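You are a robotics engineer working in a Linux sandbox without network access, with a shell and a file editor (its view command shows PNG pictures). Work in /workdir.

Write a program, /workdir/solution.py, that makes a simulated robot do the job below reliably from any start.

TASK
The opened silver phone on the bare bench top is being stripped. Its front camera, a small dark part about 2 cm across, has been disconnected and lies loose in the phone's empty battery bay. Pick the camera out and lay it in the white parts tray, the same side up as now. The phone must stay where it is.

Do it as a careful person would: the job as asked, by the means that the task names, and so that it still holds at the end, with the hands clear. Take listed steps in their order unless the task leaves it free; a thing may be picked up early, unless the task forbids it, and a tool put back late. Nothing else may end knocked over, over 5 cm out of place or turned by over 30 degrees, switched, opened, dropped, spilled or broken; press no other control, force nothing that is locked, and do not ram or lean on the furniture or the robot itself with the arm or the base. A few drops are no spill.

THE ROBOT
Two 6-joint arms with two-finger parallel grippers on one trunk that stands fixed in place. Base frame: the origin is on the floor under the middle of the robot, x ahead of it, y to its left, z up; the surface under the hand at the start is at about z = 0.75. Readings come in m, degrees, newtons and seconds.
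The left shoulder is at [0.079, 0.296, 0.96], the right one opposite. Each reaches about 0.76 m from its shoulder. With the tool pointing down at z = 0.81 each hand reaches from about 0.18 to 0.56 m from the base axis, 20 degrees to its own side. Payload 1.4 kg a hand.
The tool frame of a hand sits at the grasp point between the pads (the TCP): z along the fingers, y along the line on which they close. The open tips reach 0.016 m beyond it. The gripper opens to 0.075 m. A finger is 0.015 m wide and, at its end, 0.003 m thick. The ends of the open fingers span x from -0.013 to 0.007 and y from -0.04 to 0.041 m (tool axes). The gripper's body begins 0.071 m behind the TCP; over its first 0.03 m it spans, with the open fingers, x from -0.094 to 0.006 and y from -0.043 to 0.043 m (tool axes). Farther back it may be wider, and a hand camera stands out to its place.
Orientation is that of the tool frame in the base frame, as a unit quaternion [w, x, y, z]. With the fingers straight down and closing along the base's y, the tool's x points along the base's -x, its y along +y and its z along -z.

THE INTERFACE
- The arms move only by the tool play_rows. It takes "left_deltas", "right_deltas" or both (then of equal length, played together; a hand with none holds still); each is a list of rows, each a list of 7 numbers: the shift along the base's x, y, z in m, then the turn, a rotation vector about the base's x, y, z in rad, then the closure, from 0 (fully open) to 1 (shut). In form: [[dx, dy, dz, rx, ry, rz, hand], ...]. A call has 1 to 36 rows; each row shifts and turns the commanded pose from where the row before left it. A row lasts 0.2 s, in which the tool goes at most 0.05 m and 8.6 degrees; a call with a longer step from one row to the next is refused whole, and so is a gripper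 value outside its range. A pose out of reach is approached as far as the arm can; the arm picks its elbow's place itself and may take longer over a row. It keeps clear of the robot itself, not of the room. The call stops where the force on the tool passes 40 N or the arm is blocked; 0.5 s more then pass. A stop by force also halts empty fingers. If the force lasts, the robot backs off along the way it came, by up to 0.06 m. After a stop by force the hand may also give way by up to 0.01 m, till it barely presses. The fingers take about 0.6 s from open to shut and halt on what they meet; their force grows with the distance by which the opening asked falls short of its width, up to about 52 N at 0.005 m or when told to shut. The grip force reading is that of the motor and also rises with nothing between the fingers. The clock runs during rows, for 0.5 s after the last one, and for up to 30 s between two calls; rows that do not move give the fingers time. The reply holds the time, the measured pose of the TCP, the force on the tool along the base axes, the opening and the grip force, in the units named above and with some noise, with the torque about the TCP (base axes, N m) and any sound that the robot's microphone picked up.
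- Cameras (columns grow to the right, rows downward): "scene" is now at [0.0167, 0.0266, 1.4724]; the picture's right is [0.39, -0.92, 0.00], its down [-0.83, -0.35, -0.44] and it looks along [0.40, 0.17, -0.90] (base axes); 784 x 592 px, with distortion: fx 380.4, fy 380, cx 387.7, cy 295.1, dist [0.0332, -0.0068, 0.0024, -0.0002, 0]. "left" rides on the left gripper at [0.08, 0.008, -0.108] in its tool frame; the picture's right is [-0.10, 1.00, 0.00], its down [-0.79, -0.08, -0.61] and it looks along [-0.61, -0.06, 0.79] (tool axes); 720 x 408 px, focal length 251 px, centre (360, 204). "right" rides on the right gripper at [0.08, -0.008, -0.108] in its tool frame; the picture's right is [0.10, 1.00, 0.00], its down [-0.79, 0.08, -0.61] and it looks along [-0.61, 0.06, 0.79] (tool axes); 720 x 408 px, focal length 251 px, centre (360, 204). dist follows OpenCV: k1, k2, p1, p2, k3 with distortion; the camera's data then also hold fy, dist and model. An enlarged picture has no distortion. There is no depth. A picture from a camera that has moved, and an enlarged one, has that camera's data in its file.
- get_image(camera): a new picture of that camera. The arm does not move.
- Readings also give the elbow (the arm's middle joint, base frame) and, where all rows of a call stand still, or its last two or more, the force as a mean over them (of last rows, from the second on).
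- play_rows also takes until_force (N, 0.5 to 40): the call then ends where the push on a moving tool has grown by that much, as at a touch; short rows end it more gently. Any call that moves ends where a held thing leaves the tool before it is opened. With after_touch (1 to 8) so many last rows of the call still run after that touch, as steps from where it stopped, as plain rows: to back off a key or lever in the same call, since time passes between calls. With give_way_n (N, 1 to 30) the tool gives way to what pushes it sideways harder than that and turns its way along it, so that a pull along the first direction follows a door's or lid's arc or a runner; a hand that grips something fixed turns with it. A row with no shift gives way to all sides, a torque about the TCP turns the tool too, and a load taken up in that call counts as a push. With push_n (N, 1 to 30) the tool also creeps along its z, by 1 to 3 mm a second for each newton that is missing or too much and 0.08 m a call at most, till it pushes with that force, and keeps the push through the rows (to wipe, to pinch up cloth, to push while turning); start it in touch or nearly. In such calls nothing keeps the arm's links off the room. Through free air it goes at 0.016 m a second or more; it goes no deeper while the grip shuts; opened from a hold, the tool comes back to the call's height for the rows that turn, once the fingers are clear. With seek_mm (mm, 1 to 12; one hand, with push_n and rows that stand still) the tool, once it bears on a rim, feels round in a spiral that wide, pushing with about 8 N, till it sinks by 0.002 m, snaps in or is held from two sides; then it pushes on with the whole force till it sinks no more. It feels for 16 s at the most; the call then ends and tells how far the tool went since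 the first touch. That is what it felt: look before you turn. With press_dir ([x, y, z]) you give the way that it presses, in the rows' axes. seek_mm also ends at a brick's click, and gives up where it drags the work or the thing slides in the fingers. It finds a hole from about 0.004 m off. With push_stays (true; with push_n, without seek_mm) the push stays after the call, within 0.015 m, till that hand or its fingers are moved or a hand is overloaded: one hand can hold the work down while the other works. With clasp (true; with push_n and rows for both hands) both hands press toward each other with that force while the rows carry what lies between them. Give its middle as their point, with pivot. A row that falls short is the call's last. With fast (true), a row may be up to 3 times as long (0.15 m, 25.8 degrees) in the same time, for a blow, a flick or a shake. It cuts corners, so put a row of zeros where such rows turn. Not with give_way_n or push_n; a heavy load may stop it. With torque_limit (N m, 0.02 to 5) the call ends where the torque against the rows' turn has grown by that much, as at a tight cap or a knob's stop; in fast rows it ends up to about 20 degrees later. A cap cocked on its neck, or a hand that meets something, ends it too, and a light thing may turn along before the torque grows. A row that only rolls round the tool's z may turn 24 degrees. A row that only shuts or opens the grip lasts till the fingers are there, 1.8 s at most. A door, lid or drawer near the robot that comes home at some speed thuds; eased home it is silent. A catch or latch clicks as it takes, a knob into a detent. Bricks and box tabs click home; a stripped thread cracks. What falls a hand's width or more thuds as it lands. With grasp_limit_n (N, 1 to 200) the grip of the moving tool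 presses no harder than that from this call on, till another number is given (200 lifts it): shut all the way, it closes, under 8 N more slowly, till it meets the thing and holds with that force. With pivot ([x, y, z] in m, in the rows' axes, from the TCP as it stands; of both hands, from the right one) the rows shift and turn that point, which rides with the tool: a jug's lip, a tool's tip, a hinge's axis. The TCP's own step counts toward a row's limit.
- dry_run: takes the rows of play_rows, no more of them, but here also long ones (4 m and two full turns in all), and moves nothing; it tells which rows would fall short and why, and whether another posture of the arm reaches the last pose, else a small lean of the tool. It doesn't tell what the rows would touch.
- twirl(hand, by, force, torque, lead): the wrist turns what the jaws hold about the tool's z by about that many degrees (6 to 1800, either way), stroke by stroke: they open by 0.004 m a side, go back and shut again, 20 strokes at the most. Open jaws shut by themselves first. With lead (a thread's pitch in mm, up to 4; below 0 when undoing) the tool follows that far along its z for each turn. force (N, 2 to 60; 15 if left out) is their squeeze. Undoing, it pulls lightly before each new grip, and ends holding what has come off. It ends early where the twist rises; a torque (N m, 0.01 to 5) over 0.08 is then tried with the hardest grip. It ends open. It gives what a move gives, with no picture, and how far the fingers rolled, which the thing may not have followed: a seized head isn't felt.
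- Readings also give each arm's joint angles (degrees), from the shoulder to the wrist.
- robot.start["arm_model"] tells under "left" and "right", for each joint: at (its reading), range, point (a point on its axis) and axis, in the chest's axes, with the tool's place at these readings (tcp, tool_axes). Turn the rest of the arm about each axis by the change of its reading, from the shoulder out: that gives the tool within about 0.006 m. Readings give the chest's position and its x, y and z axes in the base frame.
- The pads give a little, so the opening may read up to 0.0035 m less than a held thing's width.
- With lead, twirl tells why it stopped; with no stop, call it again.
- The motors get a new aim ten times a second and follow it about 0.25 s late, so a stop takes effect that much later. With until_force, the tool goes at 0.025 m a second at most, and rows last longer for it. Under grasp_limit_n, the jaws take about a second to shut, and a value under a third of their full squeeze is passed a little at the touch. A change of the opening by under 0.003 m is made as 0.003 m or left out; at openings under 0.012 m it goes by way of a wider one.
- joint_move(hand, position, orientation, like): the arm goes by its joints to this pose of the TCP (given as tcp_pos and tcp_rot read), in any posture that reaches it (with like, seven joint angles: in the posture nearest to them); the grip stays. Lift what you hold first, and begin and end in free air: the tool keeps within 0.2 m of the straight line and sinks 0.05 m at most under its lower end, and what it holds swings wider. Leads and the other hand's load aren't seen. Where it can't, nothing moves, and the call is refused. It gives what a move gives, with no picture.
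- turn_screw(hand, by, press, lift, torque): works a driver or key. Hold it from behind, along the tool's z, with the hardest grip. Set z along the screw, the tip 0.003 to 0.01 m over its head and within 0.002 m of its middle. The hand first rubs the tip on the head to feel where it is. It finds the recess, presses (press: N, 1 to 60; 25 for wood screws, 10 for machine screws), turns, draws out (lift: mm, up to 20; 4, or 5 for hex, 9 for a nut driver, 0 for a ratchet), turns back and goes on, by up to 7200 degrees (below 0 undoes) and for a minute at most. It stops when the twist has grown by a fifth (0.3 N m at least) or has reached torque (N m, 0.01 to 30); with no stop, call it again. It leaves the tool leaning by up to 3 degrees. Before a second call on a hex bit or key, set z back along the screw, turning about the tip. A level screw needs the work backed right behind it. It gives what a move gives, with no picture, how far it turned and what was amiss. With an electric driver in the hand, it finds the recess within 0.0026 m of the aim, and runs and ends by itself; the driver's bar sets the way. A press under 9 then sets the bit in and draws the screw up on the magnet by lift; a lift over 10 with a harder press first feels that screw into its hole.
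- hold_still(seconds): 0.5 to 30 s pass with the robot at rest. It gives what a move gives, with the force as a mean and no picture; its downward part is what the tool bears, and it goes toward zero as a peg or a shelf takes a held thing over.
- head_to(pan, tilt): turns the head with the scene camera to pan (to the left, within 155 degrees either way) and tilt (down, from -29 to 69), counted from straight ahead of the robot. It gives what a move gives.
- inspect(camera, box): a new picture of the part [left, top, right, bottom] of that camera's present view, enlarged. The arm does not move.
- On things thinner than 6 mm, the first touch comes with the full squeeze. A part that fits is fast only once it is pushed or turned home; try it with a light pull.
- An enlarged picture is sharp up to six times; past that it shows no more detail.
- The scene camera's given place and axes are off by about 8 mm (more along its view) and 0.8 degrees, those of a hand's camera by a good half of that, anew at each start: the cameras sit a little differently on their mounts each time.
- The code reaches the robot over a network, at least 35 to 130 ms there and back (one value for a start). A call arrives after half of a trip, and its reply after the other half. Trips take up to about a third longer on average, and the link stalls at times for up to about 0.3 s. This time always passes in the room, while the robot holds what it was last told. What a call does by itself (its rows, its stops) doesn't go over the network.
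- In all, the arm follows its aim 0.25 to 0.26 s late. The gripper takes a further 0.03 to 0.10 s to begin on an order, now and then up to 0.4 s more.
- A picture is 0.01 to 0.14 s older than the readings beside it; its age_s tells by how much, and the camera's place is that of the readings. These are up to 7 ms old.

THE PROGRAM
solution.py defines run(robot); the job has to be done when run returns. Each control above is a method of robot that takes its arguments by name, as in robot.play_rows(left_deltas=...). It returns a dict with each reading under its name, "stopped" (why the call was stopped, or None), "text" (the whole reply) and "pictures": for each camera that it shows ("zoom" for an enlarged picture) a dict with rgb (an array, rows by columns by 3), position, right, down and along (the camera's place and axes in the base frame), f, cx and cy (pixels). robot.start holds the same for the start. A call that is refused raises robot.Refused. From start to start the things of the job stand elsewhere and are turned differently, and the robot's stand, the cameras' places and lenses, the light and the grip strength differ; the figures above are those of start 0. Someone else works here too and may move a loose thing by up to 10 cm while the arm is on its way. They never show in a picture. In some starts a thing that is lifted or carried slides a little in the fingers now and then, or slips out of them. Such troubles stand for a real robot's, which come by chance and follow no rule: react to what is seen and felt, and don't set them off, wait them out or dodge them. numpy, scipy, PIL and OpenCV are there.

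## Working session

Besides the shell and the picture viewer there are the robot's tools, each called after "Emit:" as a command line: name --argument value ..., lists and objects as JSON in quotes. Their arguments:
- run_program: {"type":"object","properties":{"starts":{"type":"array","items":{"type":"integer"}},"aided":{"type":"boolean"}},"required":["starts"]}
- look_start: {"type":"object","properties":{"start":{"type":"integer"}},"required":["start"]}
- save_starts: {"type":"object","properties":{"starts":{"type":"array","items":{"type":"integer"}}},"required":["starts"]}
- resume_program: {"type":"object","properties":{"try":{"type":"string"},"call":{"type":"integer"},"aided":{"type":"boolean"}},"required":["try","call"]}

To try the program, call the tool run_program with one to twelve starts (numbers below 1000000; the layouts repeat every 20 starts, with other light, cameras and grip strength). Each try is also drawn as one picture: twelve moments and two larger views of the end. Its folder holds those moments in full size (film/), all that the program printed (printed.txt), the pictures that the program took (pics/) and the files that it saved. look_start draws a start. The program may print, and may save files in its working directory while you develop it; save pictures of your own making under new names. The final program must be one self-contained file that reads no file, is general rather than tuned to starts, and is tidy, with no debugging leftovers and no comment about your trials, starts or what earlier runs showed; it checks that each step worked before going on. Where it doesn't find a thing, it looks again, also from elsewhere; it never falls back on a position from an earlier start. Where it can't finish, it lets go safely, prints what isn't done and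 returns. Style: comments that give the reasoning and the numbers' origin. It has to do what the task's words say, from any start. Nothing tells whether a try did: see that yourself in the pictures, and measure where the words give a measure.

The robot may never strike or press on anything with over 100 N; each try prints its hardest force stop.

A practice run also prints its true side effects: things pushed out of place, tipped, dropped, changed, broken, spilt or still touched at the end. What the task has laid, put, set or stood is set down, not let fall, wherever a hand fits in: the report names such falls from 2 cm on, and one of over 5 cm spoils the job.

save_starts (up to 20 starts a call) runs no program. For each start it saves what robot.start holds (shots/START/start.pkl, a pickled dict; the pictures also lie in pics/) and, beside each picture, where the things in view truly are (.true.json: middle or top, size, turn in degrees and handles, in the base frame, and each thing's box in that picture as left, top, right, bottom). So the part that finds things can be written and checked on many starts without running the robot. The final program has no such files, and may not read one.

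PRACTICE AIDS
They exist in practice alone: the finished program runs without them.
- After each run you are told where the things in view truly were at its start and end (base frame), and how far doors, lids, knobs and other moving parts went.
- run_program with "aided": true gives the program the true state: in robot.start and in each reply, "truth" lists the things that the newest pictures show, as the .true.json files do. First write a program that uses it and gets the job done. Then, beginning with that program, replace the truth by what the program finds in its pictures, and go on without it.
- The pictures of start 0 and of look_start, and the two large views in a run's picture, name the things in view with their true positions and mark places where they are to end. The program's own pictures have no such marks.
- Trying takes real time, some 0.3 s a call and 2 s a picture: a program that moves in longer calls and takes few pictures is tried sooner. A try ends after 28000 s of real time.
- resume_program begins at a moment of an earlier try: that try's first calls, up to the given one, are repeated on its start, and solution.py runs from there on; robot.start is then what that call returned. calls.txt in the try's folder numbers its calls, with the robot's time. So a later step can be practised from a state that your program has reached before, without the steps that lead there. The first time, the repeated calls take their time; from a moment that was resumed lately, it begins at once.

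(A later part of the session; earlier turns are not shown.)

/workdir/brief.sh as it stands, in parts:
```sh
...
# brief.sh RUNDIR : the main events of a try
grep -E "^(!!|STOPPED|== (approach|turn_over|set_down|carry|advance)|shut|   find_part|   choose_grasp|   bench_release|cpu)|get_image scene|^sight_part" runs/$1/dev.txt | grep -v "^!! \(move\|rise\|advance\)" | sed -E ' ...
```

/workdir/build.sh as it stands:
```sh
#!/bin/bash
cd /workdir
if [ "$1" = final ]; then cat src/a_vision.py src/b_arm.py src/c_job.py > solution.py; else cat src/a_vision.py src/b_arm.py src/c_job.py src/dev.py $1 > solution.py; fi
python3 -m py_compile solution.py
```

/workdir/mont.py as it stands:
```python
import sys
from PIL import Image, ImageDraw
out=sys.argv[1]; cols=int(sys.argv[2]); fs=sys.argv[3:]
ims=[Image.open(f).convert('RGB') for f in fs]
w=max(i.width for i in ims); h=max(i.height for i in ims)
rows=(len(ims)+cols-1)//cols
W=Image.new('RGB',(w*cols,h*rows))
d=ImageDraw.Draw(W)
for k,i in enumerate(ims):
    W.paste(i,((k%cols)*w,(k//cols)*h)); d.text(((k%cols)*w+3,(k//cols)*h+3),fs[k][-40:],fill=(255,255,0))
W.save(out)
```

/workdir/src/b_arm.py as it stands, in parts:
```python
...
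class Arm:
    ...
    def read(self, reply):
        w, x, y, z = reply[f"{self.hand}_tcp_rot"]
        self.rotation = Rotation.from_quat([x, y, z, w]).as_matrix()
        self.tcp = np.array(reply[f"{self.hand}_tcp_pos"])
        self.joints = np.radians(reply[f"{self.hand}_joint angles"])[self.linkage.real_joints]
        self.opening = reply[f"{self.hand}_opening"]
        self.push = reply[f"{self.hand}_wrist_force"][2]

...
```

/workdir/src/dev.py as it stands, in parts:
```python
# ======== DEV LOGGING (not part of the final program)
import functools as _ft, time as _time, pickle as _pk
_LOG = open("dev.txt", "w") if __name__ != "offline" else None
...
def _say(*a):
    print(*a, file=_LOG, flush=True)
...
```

Emit:
run_program --starts '[30,31,32,33]' --aided true

```text
start 30: the program crashed; ended at 3 s after 1 calls; force stops 0; side effects: none; picture: runs/035_start30/film.png
truly, at the start (base frame, m): front camera middle [0.426, 0.049, 0.753], turned -90.0 degrees; white parts tray top [0.356, -0.098, 0.753], turned -134.0 degrees; opened phone middle [0.43, 0.04, 0.753], turned -90.0 degrees; parts tray middle [0.356, -0.098, 0.757], turned -134.0 degrees; speaker module middle [0.38, 0.02, 0.753], turned -90.0 degrees; logic board middle [0.44, 0.032, 0.753], turned -90.0 degrees; rear camera middle [0.491, 0.02, 0.753], turned -90.0 degrees; tweezer arm middle [0.709, -0.186, 0.792], turned to 3.2 degrees (shut 0.0, open 3.0); speaker module middle [0.649, 0.206, 0.8], turned -85.0 degrees; speaker module middle [0.662, 0.201, 0.793], turned -82.0 degrees; opened phone middle [0.697, 0.23, 0.8], turned -85.0 degrees; repair mat middle [0.75, -0.05, 0.786], turned -88.0 degrees; logic board middle [0.707, 0.222, 0.799], turned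 -85.0 degrees; fan rotor middle [0.547, 0.409, 1.156], turned to -0.2 degrees (shut 0.0, open 360.0); opened phone middle [0.709, 0.227, 0.793], turned -82.0 degrees; mobile phone middle [0.71, 0.224, 0.786], turned -88.0 degrees
truly, at the end (base frame, m): front camera middle [0.426, 0.049, 0.753], turned -90.0 degrees; white parts tray top [0.356, -0.098, 0.753], turned -134.0 degrees; opened phone middle [0.43, 0.04, 0.753], turned -90.0 degrees; parts tray middle [0.356, -0.098, 0.757], turned -134.0 degrees; speaker module middle [0.38, 0.02, 0.753], turned -90.0 degrees; logic board middle [0.44, 0.032, 0.753], turned -90.0 degrees; rear camera middle [0.491, 0.02, 0.753], turned -90.0 degrees; table fan middle [0.551, 0.474, 0.935], turned -90.0 degrees; fan rotor middle [0.547, 0.409, 1.156], turned to -0.2 degrees (shut 0.0, open 360.0); tweezer arm middle [0.709, -0.186, 0.792], turned to 3.2 degrees (shut 0.0, open 3.0); tilting fan head middle [0.547, 0.439, 1.157], turned to -0.0 degrees (shut 0.0, open 30.0); speaker module middle [0.649, 0.206, 0.8], turned -85.0 degrees; repair mat middle [0.75, -0.05, 0.786], turned -88.0 degrees; speaker module middle [0.662, 0.201, 0.793], turned -82.0 degrees
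truly, parts that move: tweezer arm turns from 0 (shut) to 3 (open) degrees: 3.2 at the start, 3.2 to 3.2 on the way, 3.2 at the end; fan rotor turns from 0 (shut) to 360 (open) degrees: -0.2 at the start, -0.2 to -0.2 on the way, -0.2 at the end; tilting fan head turns from 0 (shut) to 30 (open) degrees: -0 at the start, -0 to -0 on the way, -0 at the end
Traceback (most recent call last):
  File "solution.py", line 1034, in g
    r = f(*a, **k)
  File "solution.py", line 823, in clear_hands
    arm.move(park, attitude(0, 0))
    ~~~~~~~~^^^^^^^^^^^^^^^^^^^^^^
  File "solution.py", line 1037, in g
    after(name, a, k, r)
    ~~~~~^^^^^^^^^^^^^^^
  File "solution.py", line 1047, in _moved
    _say("   move", arm.hand[0], "tip", _fmt(arm.tip), "lead", _fmt(arm.tip - a[1]), "open %.1f" % (arm.opening * 1e3), "Fz", arm._r[arm.hand + "_wrist_force"][2], "t", arm._r["time"])
    ~~~~^^^^^^^^^^^^^^^^^^^^^^^^^^^^^^^^^^^^^^^^^^^^^^^^^^^^^^^^^^^^^^^^^^^^^^^^^^^^^^^^^^^^^^^^^^^^^^^^^^^^^^^^^^^^^^^^^^^^^^^^^^^^^^^^^^^^^^^^^^^^^^^^^^^^^^^^^^^^^^^^^^^^^^^^^^^^^^^^
  File "solution.py", line 1028, in _say
    print(*a, file=_LOG, flush=True)
    ~~~~~^^^^^^^^^^^^^^^^^^^^^^^^^^^
TypeError: _exp.<locals>.<lambda>() got an unexpected keyword argument 'file'

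During handling of the above exception, another exception occurred:

Traceback (most recent call last):
  File "solution.py", line 1072, in run
    try: _run(_Spy(robot))
         ~~~~^^^^^^^^^^^^^
  File "solution.py", line 1090, in _exp
    job.clear_hands(); scene=job.survey()
    ~~~~~~~~~~~~~~~^^
  File "solution.py", line 1036, in g
    _say("!!", name, repr(e)); raise
    ~~~~^^^^^^^^^^^^^^^^^^^^^
  File "solution.py", line 1028, in _say
    print(*a, file=_LOG, flush=True)
    ~~~~~^^^^^^^^^^^^^^^^^^^^^^^^^^^
TypeError: _exp.<locals>.<lambda>() got an unexpected keyword argument 'file'

During handling of the above exception, another exception occurred:

Traceback (most recent call last):
  File "solution.py", line 1073, in run
    finally: _say("cpu %.0f" % (_time.process_time() - t))
             ~~~~^^^^^^^^^^^^^^^^^^^^^^^^^^^^^^^^^^^^^^^^^
  File "solution.py", line 1028, in _say
    print(*a, file=_LOG, flush=True)
    ~~~~~^^^^^^^^^^^^^^^^^^^^^^^^^^^
TypeError: _exp.<locals>.<lambda>() got an unexpected keyword argument 'file'

start 31: the program crashed; ended at 2 s after 1 calls; force stops 0; side effects: none; picture: runs/035_start31/film.png
truly, at the start (base frame, m): front camera middle [0.476, 0.149, 0.753], turned -90.0 degrees; white parts tray top [0.456, -0.03, 0.753], turned -117.0 degrees; opened phone middle [0.48, 0.14, 0.753], turned -90.0 degrees; parts tray middle [0.456, -0.03, 0.757], turned -117.0 degrees; speaker module middle [0.43, 0.12, 0.753], turned -90.0 degrees; logic board middle [0.49, 0.132, 0.753], turned -90.0 degrees; speaker module middle [0.699, 0.306, 0.8], turned -85.0 degrees; fan dial middle [0.566, 0.581, 0.951], turned to 0.0 degrees (shut 0.0, open 120.0); fan rotor middle [0.597, 0.509, 1.156],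 turned to -0.2 degrees (shut 0.0, open 360.0)
truly, at the end (base frame, m): front camera middle [0.476, 0.149, 0.753], turned -90.0 degrees; white parts tray top [0.456, -0.03, 0.753], turned -117.0 degrees; opened phone middle [0.48, 0.14, 0.753], turned -90.0 degrees; parts tray middle [0.456, -0.03, 0.757], turned -117.0 degrees; speaker module middle [0.43, 0.12, 0.753], turned -90.0 degrees; logic board middle [0.49, 0.132, 0.753], turned -90.0 degrees; fan dial middle [0.566, 0.581, 0.951], turned to 0.0 degrees (shut 0.0, open 120.0); fan rotor middle [0.597, 0.509, 1.156], turned to -0.2 degrees (shut 0.0, open 360.0); table fan middle [0.601, 0.574, 0.935], turned -90.0 degrees
truly, parts that move: fan dial turns from 0 (shut) to 120 (open) degrees: 0 at the start, 0 to 0 on the way, 0 at the end; fan rotor turns from 0 (shut) to 360 (open) degrees: -0.2 at the start, -0.2 to -0.2 on the way, -0.2 at the end
Traceback (most recent call last):
  File "solution.py", line 1034, in g
    r = f(*a, **k)
  File "solution.py", line 823, in clear_hands
    arm.move(park, attitude(0, 0))
    ~~~~~~~~^^^^^^^^^^^^^^^^^^^^^^
  File "solution.py", line 1037, in g
    after(name, a, k, r)
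    ~~~~~^^^^^^^^^^^^^^^
  File "solution.py", line 1047, in _moved
    _say("   move", arm.hand[0], "tip", _fmt(arm.tip), "lead", _fmt(arm.tip - a[1]), "open %.1f" % (arm.opening * 1e3), "Fz", arm._r[arm.hand + "_wrist_force"][2], "t", arm._r["time"])
    ~~~~^^^^^^^^^^^^^^^^^^^^^^^^^^^^^^^^^^^^^^^^^^^^^^^^^^^^^^^^^^^^^^^^^^^^^^^^^^^^^^^^^^^^^^^^^^^^^^^^^^^^^^^^^^^^^^^^^^^^^^^^^^^^^^^^^^^^^^^^^^^^^^^^^^^^^^^^^^^^^^^^^^^^^^^^^^^^^^^^
  File "solution.py", line 1028, in _say
    print(*a, file=_LOG, flush=True)
    ~~~~~^^^^^^^^^^^^^^^^^^^^^^^^^^^
TypeError: _exp.<locals>.<lambda>() got an unexpected keyword argument 'file'

During handling of the above exception, another exception occurred:

Traceback (most recent call last):
  File "solution.py", line 1072, in run
    try: _run(_Spy(robot))
         ~~~~^^^^^^^^^^^^^
  File "solution.py", line 1090, in _exp
    job.clear_hands(); scene=job.survey()
    ~~~~~~~~~~~~~~~^^
  File "solution.py", line 1036, in g
    _say("!!", name, repr(e)); raise
    ~~~~^^^^^^^^^^^^^^^^^^^^^
  File "solution.py", line 1028, in _say
    print(*a, file=_LOG, flush=True)
    ~~~~~^^^^^^^^^^^^^^^^^^^^^^^^^^^
TypeError: _exp.<locals>.<lambda>() got an unexpected keyword argument 'file'

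During handling of the above exception, another exception occurred:

Traceback (most recent call last):
  File "solution.py", line 1073, in run
    finally: _say("cpu %.0f" % (_time.process_time() - t))
             ~~~~^^^^^^^^^^^^^^^^^^^^^^^^^^^^^^^^^^^^^^^^^
  File "solution.py", line 1028, in _say
    print(*a, file=_LOG, flush=True)
    ~~~~~^^^^^^^^^^^^^^^^^^^^^^^^^^^
TypeError: _exp.<locals>.<lambda>() got an unexpected keyword argument 'file'

start 32: the program crashed; ended at 2 s after 1 calls; force stops 0; side effects: none; picture: runs/035_start32/film.png
truly, at the start (base frame, m): front camera middle [0.476, 0.149, 0.753], turned -90.0 degrees; white parts tray top [0.388, -0.13, 0.753], turned -37.0 degrees; opened phone middle [0.48, 0.14, 0.753], turned -90.0 degrees; speaker module middle [0.43, 0.12, 0.753], turned -90.0 degrees; parts tray middle [0.388, -0.13, 0.757], turned -37.0 degrees; logic board middle [0.49, 0.132, 0.753], turned -90.0 degrees; rear camera middle [0.541, 0.12, 0.753], turned -90.0 degrees; speaker module middle [0.699, 0.306, 0.8], turned -85.0 degrees; opened phone middle [0.747, 0.33, 0.8], turned -85.0 degrees; logic board middle [0.757, 0.322, 0.799], turned -85.0 degrees; opened phone middle [0.759, 0.327, 0.793], turned -82.0 degrees; mobile phone middle [0.76, 0.324, 0.786], turned -88.0 degrees; table fan middle [0.601, 0.574, 0.935], turned -90.0 degrees; fan rotor middle [0.597, 0.509, 1.156], turned to -0.2 degrees (shut 0.0, open 360.0); tilting fan head middle [0.597, 0.539, 1.157], turned to -0.0 degrees (shut 0.0, open 30.0)
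truly, at the end (base frame, m): front camera middle [0.476, 0.149, 0.753], turned -90.0 degrees; white parts tray top [0.388, -0.13, 0.753], turned -37.0 degrees; opened phone middle [0.48, 0.14, 0.753], turned -90.0 degrees; parts tray middle [0.388, -0.13, 0.757], turned -37.0 degrees; speaker module middle [0.43, 0.12, 0.753], turned -90.0 degrees; logic board middle [0.49, 0.132, 0.753], turned -90.0 degrees; rear camera middle [0.541, 0.12, 0.753], turned -90.0 degrees; fan rotor middle [0.597, 0.509, 1.156], turned to -0.2 degrees (shut 0.0, open 360.0); table fan middle [0.601, 0.574, 0.935], turned -90.0 degrees
truly, parts that move: fan rotor turns from 0 (shut) to 360 (open) degrees: -0.2 at the start, -0.2 to -0.2 on the way, -0.2 at the end; tilting fan head turns from 0 (shut) to 30 (open) degrees: -0 at the start, -0 to -0 on the way, -0 at the end
Traceback (most recent call last):
  File "solution.py", line 1034, in g
    r = f(*a, **k)
  File "solution.py", line 823, in clear_hands
    arm.move(park, attitude(0, 0))
    ~~~~~~~~^^^^^^^^^^^^^^^^^^^^^^
  File "solution.py", line 1037, in g
    after(name, a, k, r)
    ~~~~~^^^^^^^^^^^^^^^
  File "solution.py", line 1047, in _moved
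    _say("   move", arm.hand[0], "tip", _fmt(arm.tip), "lead", _fmt(arm.tip - a[1]), "open %.1f" % (arm.opening * 1e3), "Fz", arm._r[arm.hand + "_wrist_force"][2], "t", arm._r["time"])
    ~~~~^^^^^^^^^^^^^^^^^^^^^^^^^^^^^^^^^^^^^^^^^^^^^^^^^^^^^^^^^^^^^^^^^^^^^^^^^^^^^^^^^^^^^^^^^^^^^^^^^^^^^^^^^^^^^^^^^^^^^^^^^^^^^^^^^^^^^^^^^^^^^^^^^^^^^^^^^^^^^^^^^^^^^^^^^^^^^^^^
  File "solution.py", line 1028, in _say
    print(*a, file=_LOG, flush=True)
    ~~~~~^^^^^^^^^^^^^^^^^^^^^^^^^^^
TypeError: _exp.<locals>.<lambda>() got an unexpected keyword argument 'file'

During handling of the above exception, another exception occurred:

Traceback (most recent call last):
  File "solution.py", line 1072, in run
    try: _run(_Spy(robot))
         ~~~~^^^^^^^^^^^^^
  File "solution.py", line 1090, in _exp
    job.clear_hands(); scene=job.survey()
    ~~~~~~~~~~~~~~~^^
  File "solution.py", line 1036, in g
    _say("!!", name, repr(e)); raise
    ~~~~^^^^^^^^^^^^^^^^^^^^^
  File "solution.py", line 1028, in _say
    print(*a, file=_LOG, flush=True)
    ~~~~~^^^^^^^^^^^^^^^^^^^^^^^^^^^
TypeError: _exp.<locals>.<lambda>() got an unexpected keyword argument 'file'

During handling of the above exception, another exception occurred:

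Traceback (most recent call last):
  File "solution.py", line 1073, in run
    finally: _say("cpu %.0f" % (_time.process_time() - t))
             ~~~~^^^^^^^^^^^^^^^^^^^^^^^^^^^^^^^^^^^^^^^^^
  File "solution.py", line 1028, in _say
    print(*a, file=_LOG, flush=True)
    ~~~~~^^^^^^^^^^^^^^^^^^^^^^^^^^^
TypeError: _exp.<locals>.<lambda>() got an unexpected keyword argument 'file'

start 33: the program crashed; ended at 2 s after 1 calls; force stops 0; side effects: none; picture: runs/035_start33/film.png
truly, at the start (base frame, m): front camera middle [0.426, 0.099, 0.753], turned -90.0 degrees; white parts tray top [0.444, -0.036, 0.753], turned -110.0 degrees; opened phone middle [0.43, 0.09, 0.753], turned -90.0 degrees; parts tray middle [0.444, -0.036, 0.757], turned -110.0 degrees; speaker module middle [0.38, 0.07, 0.753], turned -90.0 degrees; logic board middle [0.439, 0.082, 0.753], turned -90.0 degrees; speaker module middle [0.649, 0.256, 0.8], turned -85.0 degrees; fan rotor middle [0.547, 0.46, 1.156], turned to -0.2 degrees (shut 0.0, open 360.0); opened phone middle [0.697, 0.28, 0.8], turned -85.0 degrees; logic board middle [0.707, 0.273, 0.799], turned -85.0 degrees; opened phone middle [0.709, 0.278, 0.793], turned -81.0 degrees; tilting fan head middle [0.547, 0.489, 1.157], turned to -0.0 degrees (shut 0.0, open 30.0); mobile phone middle [0.71, 0.274, 0.786], turned -88.0 degrees; table fan middle [0.551, 0.524, 0.935], turned -90.0 degrees
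truly, at the end (base frame, m): front camera middle [0.426, 0.099, 0.753], turned -90.0 degrees; white parts tray top [0.444, -0.036, 0.753], turned -110.0 degrees; opened phone middle [0.43, 0.09, 0.753], turned -90.0 degrees; parts tray middle [0.444, -0.036, 0.757], turned -110.0 degrees; speaker module middle [0.38, 0.07, 0.753], turned -90.0 degrees; logic board middle [0.439, 0.082, 0.753], turned -90.0 degrees; table fan middle [0.551, 0.524, 0.935], turned -90.0 degrees; fan rotor middle [0.547, 0.46, 1.156], turned to -0.2 degrees (shut 0.0, open 360.0); tilting fan head middle [0.547, 0.489, 1.157], turned to -0.0 degrees (shut 0.0, open 30.0); speaker module middle [0.649, 0.256, 0.8], turned -85.0 degrees
truly, parts that move: fan rotor turns from 0 (shut) to 360 (open) degrees: -0.2 at the start, -0.2 to -0.2 on the way, -0.2 at the end; tilting fan head turns from 0 (shut) to 30 (open) degrees: -0 at the start, -0 to -0 on the way, -0 at the end
Traceback (most recent call last):
  File "solution.py", line 1034, in g
    r = f(*a, **k)
  File "solution.py", line 823, in clear_hands
    arm.move(park, attitude(0, 0))
    ~~~~~~~~^^^^^^^^^^^^^^^^^^^^^^
  File "solution.py", line 1037, in g
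    after(name, a, k, r)
    ~~~~~^^^^^^^^^^^^^^^
  File "solution.py", line 1047, in _moved
    _say("   move", arm.hand[0], "tip", _fmt(arm.tip), "lead", _fmt(arm.tip - a[1]), "open %.1f" % (arm.opening * 1e3), "Fz", arm._r[arm.hand + "_wrist_force"][2], "t", arm._r["time"])
    ~~~~^^^^^^^^^^^^^^^^^^^^^^^^^^^^^^^^^^^^^^^^^^^^^^^^^^^^^^^^^^^^^^^^^^^^^^^^^^^^^^^^^^^^^^^^^^^^^^^^^^^^^^^^^^^^^^^^^^^^^^^^^^^^^^^^^^^^^^^^^^^^^^^^^^^^^^^^^^^^^^^^^^^^^^^^^^^^^^^^
  File "solution.py", line 1028, in _say
    print(*a, file=_LOG, flush=True)
    ~~~~~^^^^^^^^^^^^^^^^^^^^^^^^^^^
TypeError: _exp.<locals>.<lambda>() got an unexpected keyword argument 'file'

During handling of the above exception, another exception occurred:

Traceback (most recent call last):
  File "solution.py", line 1072, in run
    try: _run(_Spy(robot))
         ~~~~^^^^^^^^^^^^^
  File "solution.py", line 1090, in _exp
    job.clear_hands(); scene=job.survey()
    ~~~~~~~~~~~~~~~^^
  File "solution.py", line 1036, in g
    _say("!!", name, repr(e)); raise
    ~~~~^^^^^^^^^^^^^^^^^^^^^
  File "solution.py", line 1028, in _say
    print(*a, file=_LOG, flush=True)
    ~~~~~^^^^^^^^^^^^^^^^^^^^^^^^^^^
TypeError: _exp.<locals>.<lambda>() got an unexpected keyword argument 'file'

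During handling of the above exception, another exception occurred:

Traceback (most recent call last):
  File "solution.py", line 1073, in run
    finally: _say("cpu %.0f" % (_time.process_time() - t))
             ~~~~^^^^^^^^^^^^^^^^^^^^^^^^^^^^^^^^^^^^^^^^^
  File "solution.py", line 1028, in _say
    print(*a, file=_LOG, flush=True)
    ~~~~~^^^^^^^^^^^^^^^^^^^^^^^^^^^
TypeError: _exp.<locals>.<lambda>() got an unexpected keyword argument 'file'
```

```bash
cd /workdir && python3 - <<'EOF'
d=open('src/dev.py').read()
d=d.replace("import functools as _ft,","import builtins as _bi, traceback as _tb, functools as _ft,").replace("    print(*a, file=_LOG, flush=True)","    _bi.print(*a, file=_LOG, flush=True)")
d=d.replace("    finally: _say(","    except Exception as e: _say(_tb.format_exc()); _bi.print('CRASH', repr(e)[:150])\n    finally: _say(")
open('src/dev.py','w').write(d)
EOF
./build.sh src/exp7.py
```

```text
(no output)
```

Emit:
run_program --starts '[30,31,32,33]' --aided true

```text
start 30: the program ran to its end; ended at 790 s after 784 calls; force stops 0; side effects: none; picture: runs/036_start30/film.png
truly, at the start (base frame, m): front camera middle [0.426, 0.049, 0.753], turned -90.0 degrees; white parts tray top [0.356, -0.098, 0.753], turned -134.0 degrees; opened phone middle [0.43, 0.04, 0.753], turned -90.0 degrees; parts tray middle [0.356, -0.098, 0.757], turned -134.0 degrees; speaker module middle [0.38, 0.02, 0.753], turned -90.0 degrees; logic board middle [0.44, 0.032, 0.753], turned -90.0 degrees; rear camera middle [0.491, 0.02, 0.753], turned -90.0 degrees; tweezer arm middle [0.709, -0.186, 0.792], turned to 3.2 degrees (shut 0.0, open 3.0); speaker module middle [0.649, 0.206, 0.8], turned -85.0 degrees; speaker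 module middle [0.662, 0.201, 0.793], turned -82.0 degrees; opened phone middle [0.697, 0.23, 0.8], turned -85.0 degrees; repair mat middle [0.75, -0.05, 0.786], turned -88.0 degrees; logic board middle [0.707, 0.222, 0.799], turned -85.0 degrees; fan rotor middle [0.547, 0.409, 1.156], turned to -0.2 degrees (shut 0.0, open 360.0); opened phone middle [0.709, 0.227, 0.793], turned -82.0 degrees; mobile phone middle [0.71, 0.224, 0.786], turned -88.0 degrees
truly, at the end (base frame, m): front camera middle [0.366, -0.062, 0.756], turned -89.0 degrees; white parts tray top [0.354, -0.099, 0.753], turned -134.0 degrees; opened phone middle [0.427, 0.039, 0.753], turned -88.0 degrees; parts tray middle [0.354, -0.099, 0.757], turned -134.0 degrees; table fan middle [0.551, 0.474, 0.935], turned -90.0 degrees; phone screw middle [0.365, 0.027, 0.753], turned -88.0 degrees; fan rotor middle [0.547, 0.409, 1.156], turned to -0.2 degrees (shut 0.0, open 360.0); phone screw middle [0.396, 0.025, 0.753], turned -88.0 degrees; speaker module middle [0.377, 0.018, 0.753], turned -88.0 degrees; tilting fan head middle [0.547, 0.439, 1.157], turned to -0.0 degrees (shut 0.0, open 30.0); phone screw middle [0.39, 0.009, 0.753], turned -88.0 degrees; logic board middle [0.437, 0.031, 0.753], turned -88.0 degrees; phone screw middle [0.478, 0.029, 0.753], turned -88.0 degrees; phone screw middle [0.459, 0.012, 0.753], turned -88.0 degrees; rear camera middle [0.489, 0.021, 0.753], turned -88.0 degrees; speaker module middle [0.649, 0.206, 0.8], turned -85.0 degrees
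truly, parts that move: tweezer arm turns from 0 (shut) to 3 (open) degrees: 3.2 at the start, 3.2 to 3.2 on the way, 3.2 at the end; fan rotor turns from 0 (shut) to 360 (open) degrees: -0.2 at the start, -0.2 to -0.2 on the way, -0.2 at the end; tilting fan head turns from 0 (shut) to 30 (open) degrees: -0 at the start, -0 to -0 on the way, -0 at the end; fan dial turns from 0 (shut) to 120 (open) degrees: 0 at the start, 0 to 0 on the way, 0 at the end
0 [-28, -8] z6 t18 y6 -> ['fingers did not close '] OK t0 124 ph 5.0
1 [-16, -70] z2 t180 y132 -> ['fingertips do not show'] OK t0 231 ph 0.0
2 [-9, 7] z3 t0 y5 -> [] OK t0 77 ph 0.0
3 [-15, -50] z2 t0 y45 -> [] OK t0 77 ph 0.0
4 [-61, -101] z6 t0 y1 -> [] OK t0 5 ph 0.0

start 31: the program ran to its end; ended at 198 s after 190 calls; force stops 0; side effects: front camera is still touched; picture: runs/036_start31/film.png
truly, at the start (base frame, m): front camera middle [0.476, 0.149, 0.753], turned -90.0 degrees; white parts tray top [0.456, -0.03, 0.753], turned -117.0 degrees; opened phone middle [0.48, 0.14, 0.753], turned -90.0 degrees; parts tray middle [0.456, -0.03, 0.757], turned -117.0 degrees; speaker module middle [0.43, 0.12, 0.753], turned -90.0 degrees; logic board middle [0.49, 0.132, 0.753], turned -90.0 degrees; speaker module middle [0.699, 0.306, 0.8], turned -85.0 degrees; fan dial middle [0.566, 0.581, 0.951], turned to 0.0 degrees (shut 0.0, open 120.0); fan rotor middle [0.597, 0.509, 1.156], turned to -0.2 degrees (shut 0.0, open 360.0)
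truly, at the end (base frame, m): front camera middle [0.445, 0.046, 0.768], turned -104.0 degrees; white parts tray top [0.457, -0.03, 0.753], turned -117.0 degrees; opened phone middle [0.48, 0.14, 0.753], turned -90.0 degrees; parts tray middle [0.457, -0.03, 0.757], turned -117.0 degrees; speaker module middle [0.43, 0.12, 0.753], turned -90.0 degrees; logic board middle [0.49, 0.132, 0.753], turned -90.0 degrees; rear camera middle [0.541, 0.12, 0.753], turned -90.0 degrees; tweezer arm middle [0.759, -0.086, 0.792], turned to 3.2 degrees (shut 0.0, open 3.0); repair mat middle [0.8, 0.05, 0.786], turned -88.0 degrees; speaker module middle [0.699, 0.306, 0.8], turned -85.0 degrees; speaker module middle [0.712, 0.301, 0.793], turned -82.0 degrees; lap desk middle [0.817, 0.078, 0.766], turned -90.0 degrees; fan dial middle [0.566, 0.581, 0.951], turned to 0.0 degrees (shut 0.0, open 120.0); logic board middle [0.757, 0.322, 0.799], turned -85.0 degrees; opened phone middle [0.747, 0.33, 0.8], turned -85.0 degrees; mobile phone middle [0.76, 0.324, 0.786], turned -88.0 degrees
truly, parts that move: fan dial turns from 0 (shut) to 120 (open) degrees: 0 at the start, 0 to 0 on the way, 0 at the end; fan rotor turns from 0 (shut) to 360 (open) degrees: -0.2 at the start, -0.2 to -0.2 on the way, -0.2 at the end; tweezer arm turns from 0 (shut) to 3 (open) degrees: 3.2 at the start, 3.2 to 3.2 on the way, 3.2 at the end; tilting fan head turns from 0 (shut) to 30 (open) degrees: -0 at the start, -0 to -0 on the way, -0 at the end
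0 [-16, -65] z2 t0 y-19 -> ['part is not where it w'] OK t0 87 ph 0.0
(setup: the right arm: out of reach)
CRASH Setback('the right arm: out of reach')

start 32: the program ran to its end; ended at 426 s after 383 calls; force stops 0; side effects: front camera is still touched; picture: runs/036_start32/film.png
truly, at the start (base frame, m): front camera middle [0.476, 0.149, 0.753], turned -90.0 degrees; white parts tray top [0.388, -0.13, 0.753], turned -37.0 degrees; opened phone middle [0.48, 0.14, 0.753], turned -90.0 degrees; speaker module middle [0.43, 0.12, 0.753], turned -90.0 degrees; parts tray middle [0.388, -0.13, 0.757], turned -37.0 degrees; logic board middle [0.49, 0.132, 0.753], turned -90.0 degrees; rear camera middle [0.541, 0.12, 0.753], turned -90.0 degrees; speaker module middle [0.699, 0.306, 0.8], turned -85.0 degrees; opened phone middle [0.747, 0.33, 0.8], turned -85.0 degrees; logic board middle [0.757, 0.322, 0.799], turned -85.0 degrees; opened phone middle [0.759, 0.327, 0.793], turned -82.0 degrees; mobile phone middle [0.76, 0.324, 0.786], turned -88.0 degrees; table fan middle [0.601, 0.574, 0.935], turned -90.0 degrees; fan rotor middle [0.597, 0.509, 1.156], turned to -0.2 degrees (shut 0.0, open 360.0); tilting fan head middle [0.597, 0.539, 1.157], turned to -0.0 degrees (shut 0.0, open 30.0)
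truly, at the end (base frame, m): front camera middle [0.456, 0.077, 0.784], turned -118.0 degrees; white parts tray top [0.387, -0.133, 0.753], turned -37.0 degrees; opened phone middle [0.485, 0.132, 0.753], turned -91.0 degrees; speaker module middle [0.435, 0.113, 0.753], turned -91.0 degrees; logic board middle [0.495, 0.124, 0.753], turned -91.0 degrees; phone screw middle [0.423, 0.123, 0.753], turned -91.0 degrees; rear camera middle [0.546, 0.111, 0.753], turned -91.0 degrees; parts tray middle [0.387, -0.133, 0.757], turned -37.0 degrees; speaker module middle [0.699, 0.306, 0.8], turned -85.0 degrees; speaker module middle [0.712, 0.301, 0.793], turned -82.0 degrees; curved tweezers middle [0.769, -0.089, 0.787], turned -5.0 degrees; tweezer arm middle [0.759, -0.086, 0.792], turned to 3.2 degrees (shut 0.0, open 3.0); repair mat middle [0.8, 0.05, 0.786], turned -88.0 degrees; lap desk middle [0.817, 0.078, 0.766], turned -90.0 degrees; right folding leg middle [0.818, -0.037, 0.76], turned to 0.1 degrees (shut 0.0, open 102.0); logic board middle [0.757, 0.322, 0.799], turned -85.0 degrees
truly, parts that move: fan rotor turns from 0 (shut) to 360 (open) degrees: -0.2 at the start, -0.2 to -0.2 on the way, -0.2 at the end; tilting fan head turns from 0 (shut) to 30 (open) degrees: -0 at the start, -0 to -0 on the way, -0 at the end; tweezer arm turns from 0 (shut) to 3 (open) degrees: 3.2 at the start, 3.2 to 3.2 on the way, 3.2 at the end; fan dial turns from 0 (shut) to 120 (open) degrees: 0 at the start, 0 to 0 on the way, 0 at the end; right folding leg turns from 0 (shut) to 102 (open) degrees: 0.1 at the start, 0.1 to 0.1 on the way, 0.1 at the end
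0 [-13, -42] z5 t24 y270 -> ['part is not where it w', 'part is not where it w', 'part is not where it w', 'fingers did not close ', 'part is not where it w', 'fingers did not close ', 'part is not where it w'] OK t0 286 ph 8.0
(setup: the right arm: out of reach)
CRASH Setback('the right arm: out of reach')

start 33: the program ran to its end; ended at 420 s after 380 calls; force stops 0; side effects: none; picture: runs/036_start33/film.png
truly, at the start (base frame, m): front camera middle [0.426, 0.099, 0.753], turned -90.0 degrees; white parts tray top [0.444, -0.036, 0.753], turned -110.0 degrees; opened phone middle [0.43, 0.09, 0.753], turned -90.0 degrees; parts tray middle [0.444, -0.036, 0.757], turned -110.0 degrees; speaker module middle [0.38, 0.07, 0.753], turned -90.0 degrees; logic board middle [0.439, 0.082, 0.753], turned -90.0 degrees; speaker module middle [0.649, 0.256, 0.8], turned -85.0 degrees; fan rotor middle [0.547, 0.46, 1.156], turned to -0.2 degrees (shut 0.0, open 360.0); opened phone middle [0.697, 0.28, 0.8], turned -85.0 degrees; logic board middle [0.707, 0.273, 0.799], turned -85.0 degrees; opened phone middle [0.709, 0.278, 0.793], turned -81.0 degrees; tilting fan head middle [0.547, 0.489, 1.157], turned to -0.0 degrees (shut 0.0, open 30.0); mobile phone middle [0.71, 0.274, 0.786], turned -88.0 degrees; table fan middle [0.551, 0.524, 0.935], turned -90.0 degrees
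truly, at the end (base frame, m): front camera middle [0.452, 0.004, 0.756], turned -113.0 degrees; white parts tray top [0.452, -0.036, 0.753], turned -111.0 degrees; opened phone middle [0.441, 0.084, 0.753], turned -90.0 degrees; phone screw middle [0.378, 0.073, 0.753], turned -90.0 degrees; speaker module middle [0.39, 0.064, 0.753], turned -90.0 degrees; phone screw middle [0.409, 0.071, 0.753], turned -90.0 degrees; phone screw middle [0.402, 0.056, 0.753], turned -90.0 degrees; logic board middle [0.45, 0.076, 0.753], turned -90.0 degrees; phone screw middle [0.471, 0.056, 0.753], turned -90.0 degrees; phone screw middle [0.491, 0.072, 0.753], turned -90.0 degrees; table fan middle [0.551, 0.524, 0.935], turned -90.0 degrees; parts tray middle [0.452, -0.036, 0.757], turned -111.0 degrees; rear camera middle [0.501, 0.064, 0.753], turned -90.0 degrees; fan rotor middle [0.547, 0.46, 1.156], turned to -0.2 degrees (shut 0.0, open 360.0); tilting fan head middle [0.547, 0.489, 1.157], turned to -0.0 degrees (shut 0.0, open 30.0); speaker module middle [0.649, 0.256, 0.8], turned -85.0 degrees
truly, parts that move: fan rotor turns from 0 (shut) to 360 (open) degrees: -0.2 at the start, -0.2 to -0.2 on the way, -0.2 at the end; tilting fan head turns from 0 (shut) to 30 (open) degrees: -0 at the start, -0 to -0 on the way, -0 at the end; tweezer arm turns from 0 (shut) to 3 (open) degrees: 3.2 at the start, 3.2 to 3.2 on the way, 3.2 at the end; fan dial turns from 0 (shut) to 120 (open) degrees: 0 at the start, 0 to 0 on the way, 0 at the end; brass-capped screwdriver swivel turns from 0 (shut) to 360 (open) degrees: -0.2 at the start, -0.2 to -0.2 on the way, -0.2 at the end
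0 [2, -9] z6 t21 y0 -> ['fingers did not close '] OK t0 120 ph 11.0
(setup: the right arm: out of reach)
1 [23, -80] z6 t0 y-19 -> [] OK t0 5 ph 0.0
(setup: the part is not where it was)
2 [23, -80] z6 t0 y-19 -> [] OK t0 5 ph 0.0
(setup: the left arm: stopped in row 1 (left hand): the he)
3 [16, -77] z6 t0 y-19 -> [] OK t0 5 ph 0.0
(setup: the fingers did not close on the part)
4 [11, -80] z6 t0 y-23 -> [] OK t0 5 ph 0.0
```

```bash
cd /workdir && for s in 33 30; do awk '/DROP 0/{f=1} f{print} /== set_down/{if(f)exit}' runs/036_start$s/dev.txt | grep -E "^(!! pick|shut|touch_down|   find_part P|   choose_grasp|sight_part|  #)" | sed -E 's/ s tray.*//; s/offset.*//; s/inspect|get_image|camera|phone//g; s/\.0([],])/\1/g' | cut -c1-100 | grep -v "scene" | head -30; echo; done
```

```text
   find_part Part([458.3, 86.6] 8 1)
   choose_grasp Grasp(left 83 6 g75)
   choose_grasp room -1.7 floor 1 edge
  #54  left  [432, 78, 756] -90 t21   [430, 87, 753] -90 t0
sight_part tip-spot [6.5, -2.8, 49.9] yaw 79 
  #56  left  [432, 78, 756] -90 t21   [430, 87, 753] -90 t0
sight_part tip-spot [-2.3, -4.8, 28] yaw 79 
  #66  left  [432, 78, 756] -90 t21   [430, 87, 753] -90 t0
sight_part tip-spot [0, 1.3, 9] yaw 81 
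touch_down tip [427.2, 81.9, 753.6] open 25.7 grip 0.1
  #75  left  [432, 78, 756] -90 t21   [430, 87, 753] -90 t0
sight_part tip-spot [3, 0.8, 0] yaw 79 
shut tip [426.9, 81.7, 753.6] open 0.0 grip 0.2
!! pick Setback('the fingers did not close on the part')
   find_part Part([450.5, 63.1] -92 1)
   choose_grasp Grasp(left -92 6 g0)
   choose_grasp room inf floor 5 cube
  #96  left  [424, 62, 757] 177 t0   [440, 84, 753] -90 t0
sight_part tip-spot [2.5, -10.2, 45.7] yaw -94 
  #98  left  [424, 62, 757] 177 t0   [440, 84, 753] -90 t0
sight_part tip-spot [-2.2, 0.1, 28] yaw -92 
  #108  left  [424, 62, 757] 177 t0   [440, 84, 753] -90 t0
sight_part tip-spot [-0.1, 2.2, 9.4] yaw -92 
touch_down tip [434.9, 65.1, 759.7] open 17.0 grip 0.1
  #117  left  [424, 61, 757] 177 t0   [441, 84, 753] -90 t0
sight_part tip-spot [3, 0.8, 0] yaw -94 
shut tip [435.1, 64.9, 760] open 9.6 grip 10.8
touch_down tip [457, -36.6, 756.4] open 9.6 grip 11.1

   find_part Part([399.9, 27.8] 14 1)
   choose_grasp Grasp(right 89 6 g75)
   choose_grasp room 0.7 floor 1 edge
  #54  right  [402, 35, 756] -84 t18   [430, 43, 753] -90 t0
sight_part tip-spot [-12.6, -8.9, 47.1] yaw 87 
  #56  right  [402, 35, 756] -84 t18   [430, 43, 753] -90 t0
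sight_part tip-spot [3.4, -0.3, 30.1] yaw 85 
  #67  right  [402, 35, 756] -84 t18   [430, 43, 753] -90 t0
sight_part tip-spot [0.8, 2.1, 8.4] yaw 85 
touch_down tip [402.3, 61.9, 755.6] open 25.6 grip 0.3
  #76  right  [402, 35, 756] -84 t18   [430, 43, 753] -90 t0
sight_part tip-spot [4.1, -0.6, 0] yaw 85 
shut tip [403.3, 63.1, 755.6] open 0.0 grip 45.9
!! pick Setback('the fingers did not close on the part')
   find_part Part([395.4, 22.1] 32 1)
   choose_grasp Grasp(right 32 6 g0)
   choose_grasp room -2.6 floor 1 cube
  #94  right  [398, 29, 756] -66 t15   [428, 37, 753] -88 t0
sight_part tip-spot [2.4, 10.2, 47.6] yaw 30 
  #96  right  [398, 29, 756] -66 t15   [428, 37, 753] -88 t0
sight_part tip-spot [3.2, 8, 31] yaw 32 
  #108  right  [398, 29, 756] -66 t15   [428, 37, 753] -88 t0
sight_part tip-spot [1.6, -0.3, 8.8] yaw 32 
touch_down tip [407.2, 50.2, 758.1] open 16.9 grip 0.0
  #119  right  [398, 29, 756] -66 t15   [428, 37, 753] -88 t0
sight_part tip-spot [3.9, -0.4, 0] yaw 32 
shut tip [408.1, 49, 758.1] open 9.7 grip 26.8
touch_down tip [365.6, -82.8, 755.5] open 9.7 grip 27.3
```

```bash
cd /workdir && awk '/DROP 0/{f=1} f{print} /== set_down/{if(f)exit}' runs/036_start32/dev.txt | grep -E "^(!! pick|shut|   find_part P|   choose_grasp|   fit_part|  #)" | sed -E 's/ s tray.*//; s/offset.*//; s/inspect|get_image|camera|phone|Found|Setback//g; s/\.0([],])/\1/g' | awk '/scene/{s=1;next} /left  |right  /{s=0; if($0!=p) {split($0,q,"t"); } ; n=$1; t=$3$4$5" "$6" "$7; next} /fit_part/{ if(!s) print "    ",n,t,$2,$(NF-1),$NF; next} {print}' | cut -c1-90 | head -52; ls runs/036_start32/pics/*.png | sort -V | sed -n 14,34p | xargs -n1 basename | tr '\n' ' '
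```

```text
   find_part Part([476.2, 90.7] -106 1)
   choose_grasp Grasp(left -106 6 g0)
   choose_grasp room 10.6 floor 0 cube
     #57 [467,96,755] 180 t24 1 -90 0.55)
!! pick ('the part is not where it was')
   find_part Part([476.2, 90.7] -106 1)
   choose_grasp Grasp(left -106 6 g0)
   choose_grasp room 10.6 floor 0 cube
     #65 [467,96,755] 180 t24 1 -88 0.57)
!! pick ('the part is not where it was')
   find_part Part([476.1, 90.7] -106 1)
   choose_grasp Grasp(left -106 6 g0)
   choose_grasp room 10.6 floor 0 cube
     #73 [467,96,755] 180 t24 1 -88 0.58)
     #75 [467,96,755] 180 t24 1 -90 0.62)
     #87 [467,96,755] 180 t24 1 -92 0.56)
!! pick ('the part is not where it was')
   find_part Part([476.2, 90.7] -106 1)
   choose_grasp Grasp(left -76 6 g30)
   choose_grasp room 0.1 floor 0 edge
     #106 [467,96,755] 180 t24 1 -100 0.65)
     #108 [467,96,755] 180 t24 1 -102 0.65)
     #119 [467,96,755] 180 t24 1 -102 0.62)
     #127 [467,95,752] -180 t0 1 -90 0.65)
     #136 [467,95,752] -180 t0 1 -90 0.75)
     #144 [467,95,752] -180 t0 1 -90 0.75)
shut tip [470.4, 100, 757.7] open 0.0 grip 2.8
!! pick ('the fingers did not close on the part')
   find_part Part([474.3, 88.6] -90 1)
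   choose_grasp Grasp(left -90 6 g0)
   choose_grasp room 13.9 floor 0 cube
     #164 [466,93,752] 179 t0 1 -92 0.65)
     #166 [466,93,752] 179 t0 1 -92 0.70)
     #174 [466,93,752] 179 t0 1 -104 0.59)
     #186 [466,93,752] 179 t0 1 -92 0.61)
     #195 [466,93,752] 179 t0 1 -94 0.55)
!! pick ('the part is not where it was')
   find_part Part([474.3, 88.6] -90 1)
   choose_grasp Grasp(left 75 6 g165)
   choose_grasp room -1.5 floor 0 edge
     #211 [466,93,752] 179 t0 1 -90 0.81)
     #213 [466,93,752] 179 t0 1 -92 0.82)
     #222 [466,93,752] 179 t0 1 -90 0.75)
     #233 [466,93,752] 179 t0 1 -90 0.76)
shut tip [457.4, 81.8, 757.6] open 0.0 grip 39.1
!! pick ('the fingers did not close on the part')
   find_part Part([476.5, 84.4] -90 1)
   choose_grasp Grasp(left -90 6 g0)
   choose_grasp room 12.1 floor 0 cube
     #254 [468,89,752] 180 t0 1 -84 0.57)
!! pick ('the part is not where it was')
   find_part Part([476.3, 84.4] -90 1)
063_zoom.png 068_zoom.png 072_scene.png 073_zoom.png 074_zoom.png 079_zoom.png 083_scene.png 084_zoom.png 085_zoom.png 090_zoom.png 092_zoom.png 105_zoom.png 122_scene.png 123_zoom.png 124_zoom.png 128_zoom.png 130_zoom.png 142_zoom.png 151_zoom.png 160_zoom.png 169_zoom.png 
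```

```bash
cd /workdir && P=runs/036_start32/pics; python3 mont.py pics/m.png 2 $P/068_zoom.png $P/105_zoom.png $(ls $P/*zoom.png | sort -V | awk -F/ '{n=$NF+0; if(n>=190&&n<=230)print}' | tail -4); python3 -c "
import cv2; im=cv2.imread('/workdir/pics/m.png'); print(im.shape); cv2.imwrite('/workdir/pics/m.png',cv2.resize(im,None,fx=0.85,fy=0.85,interpolation=cv2.INTER_AREA))"
```

```text
(1224, 1440, 3)
```

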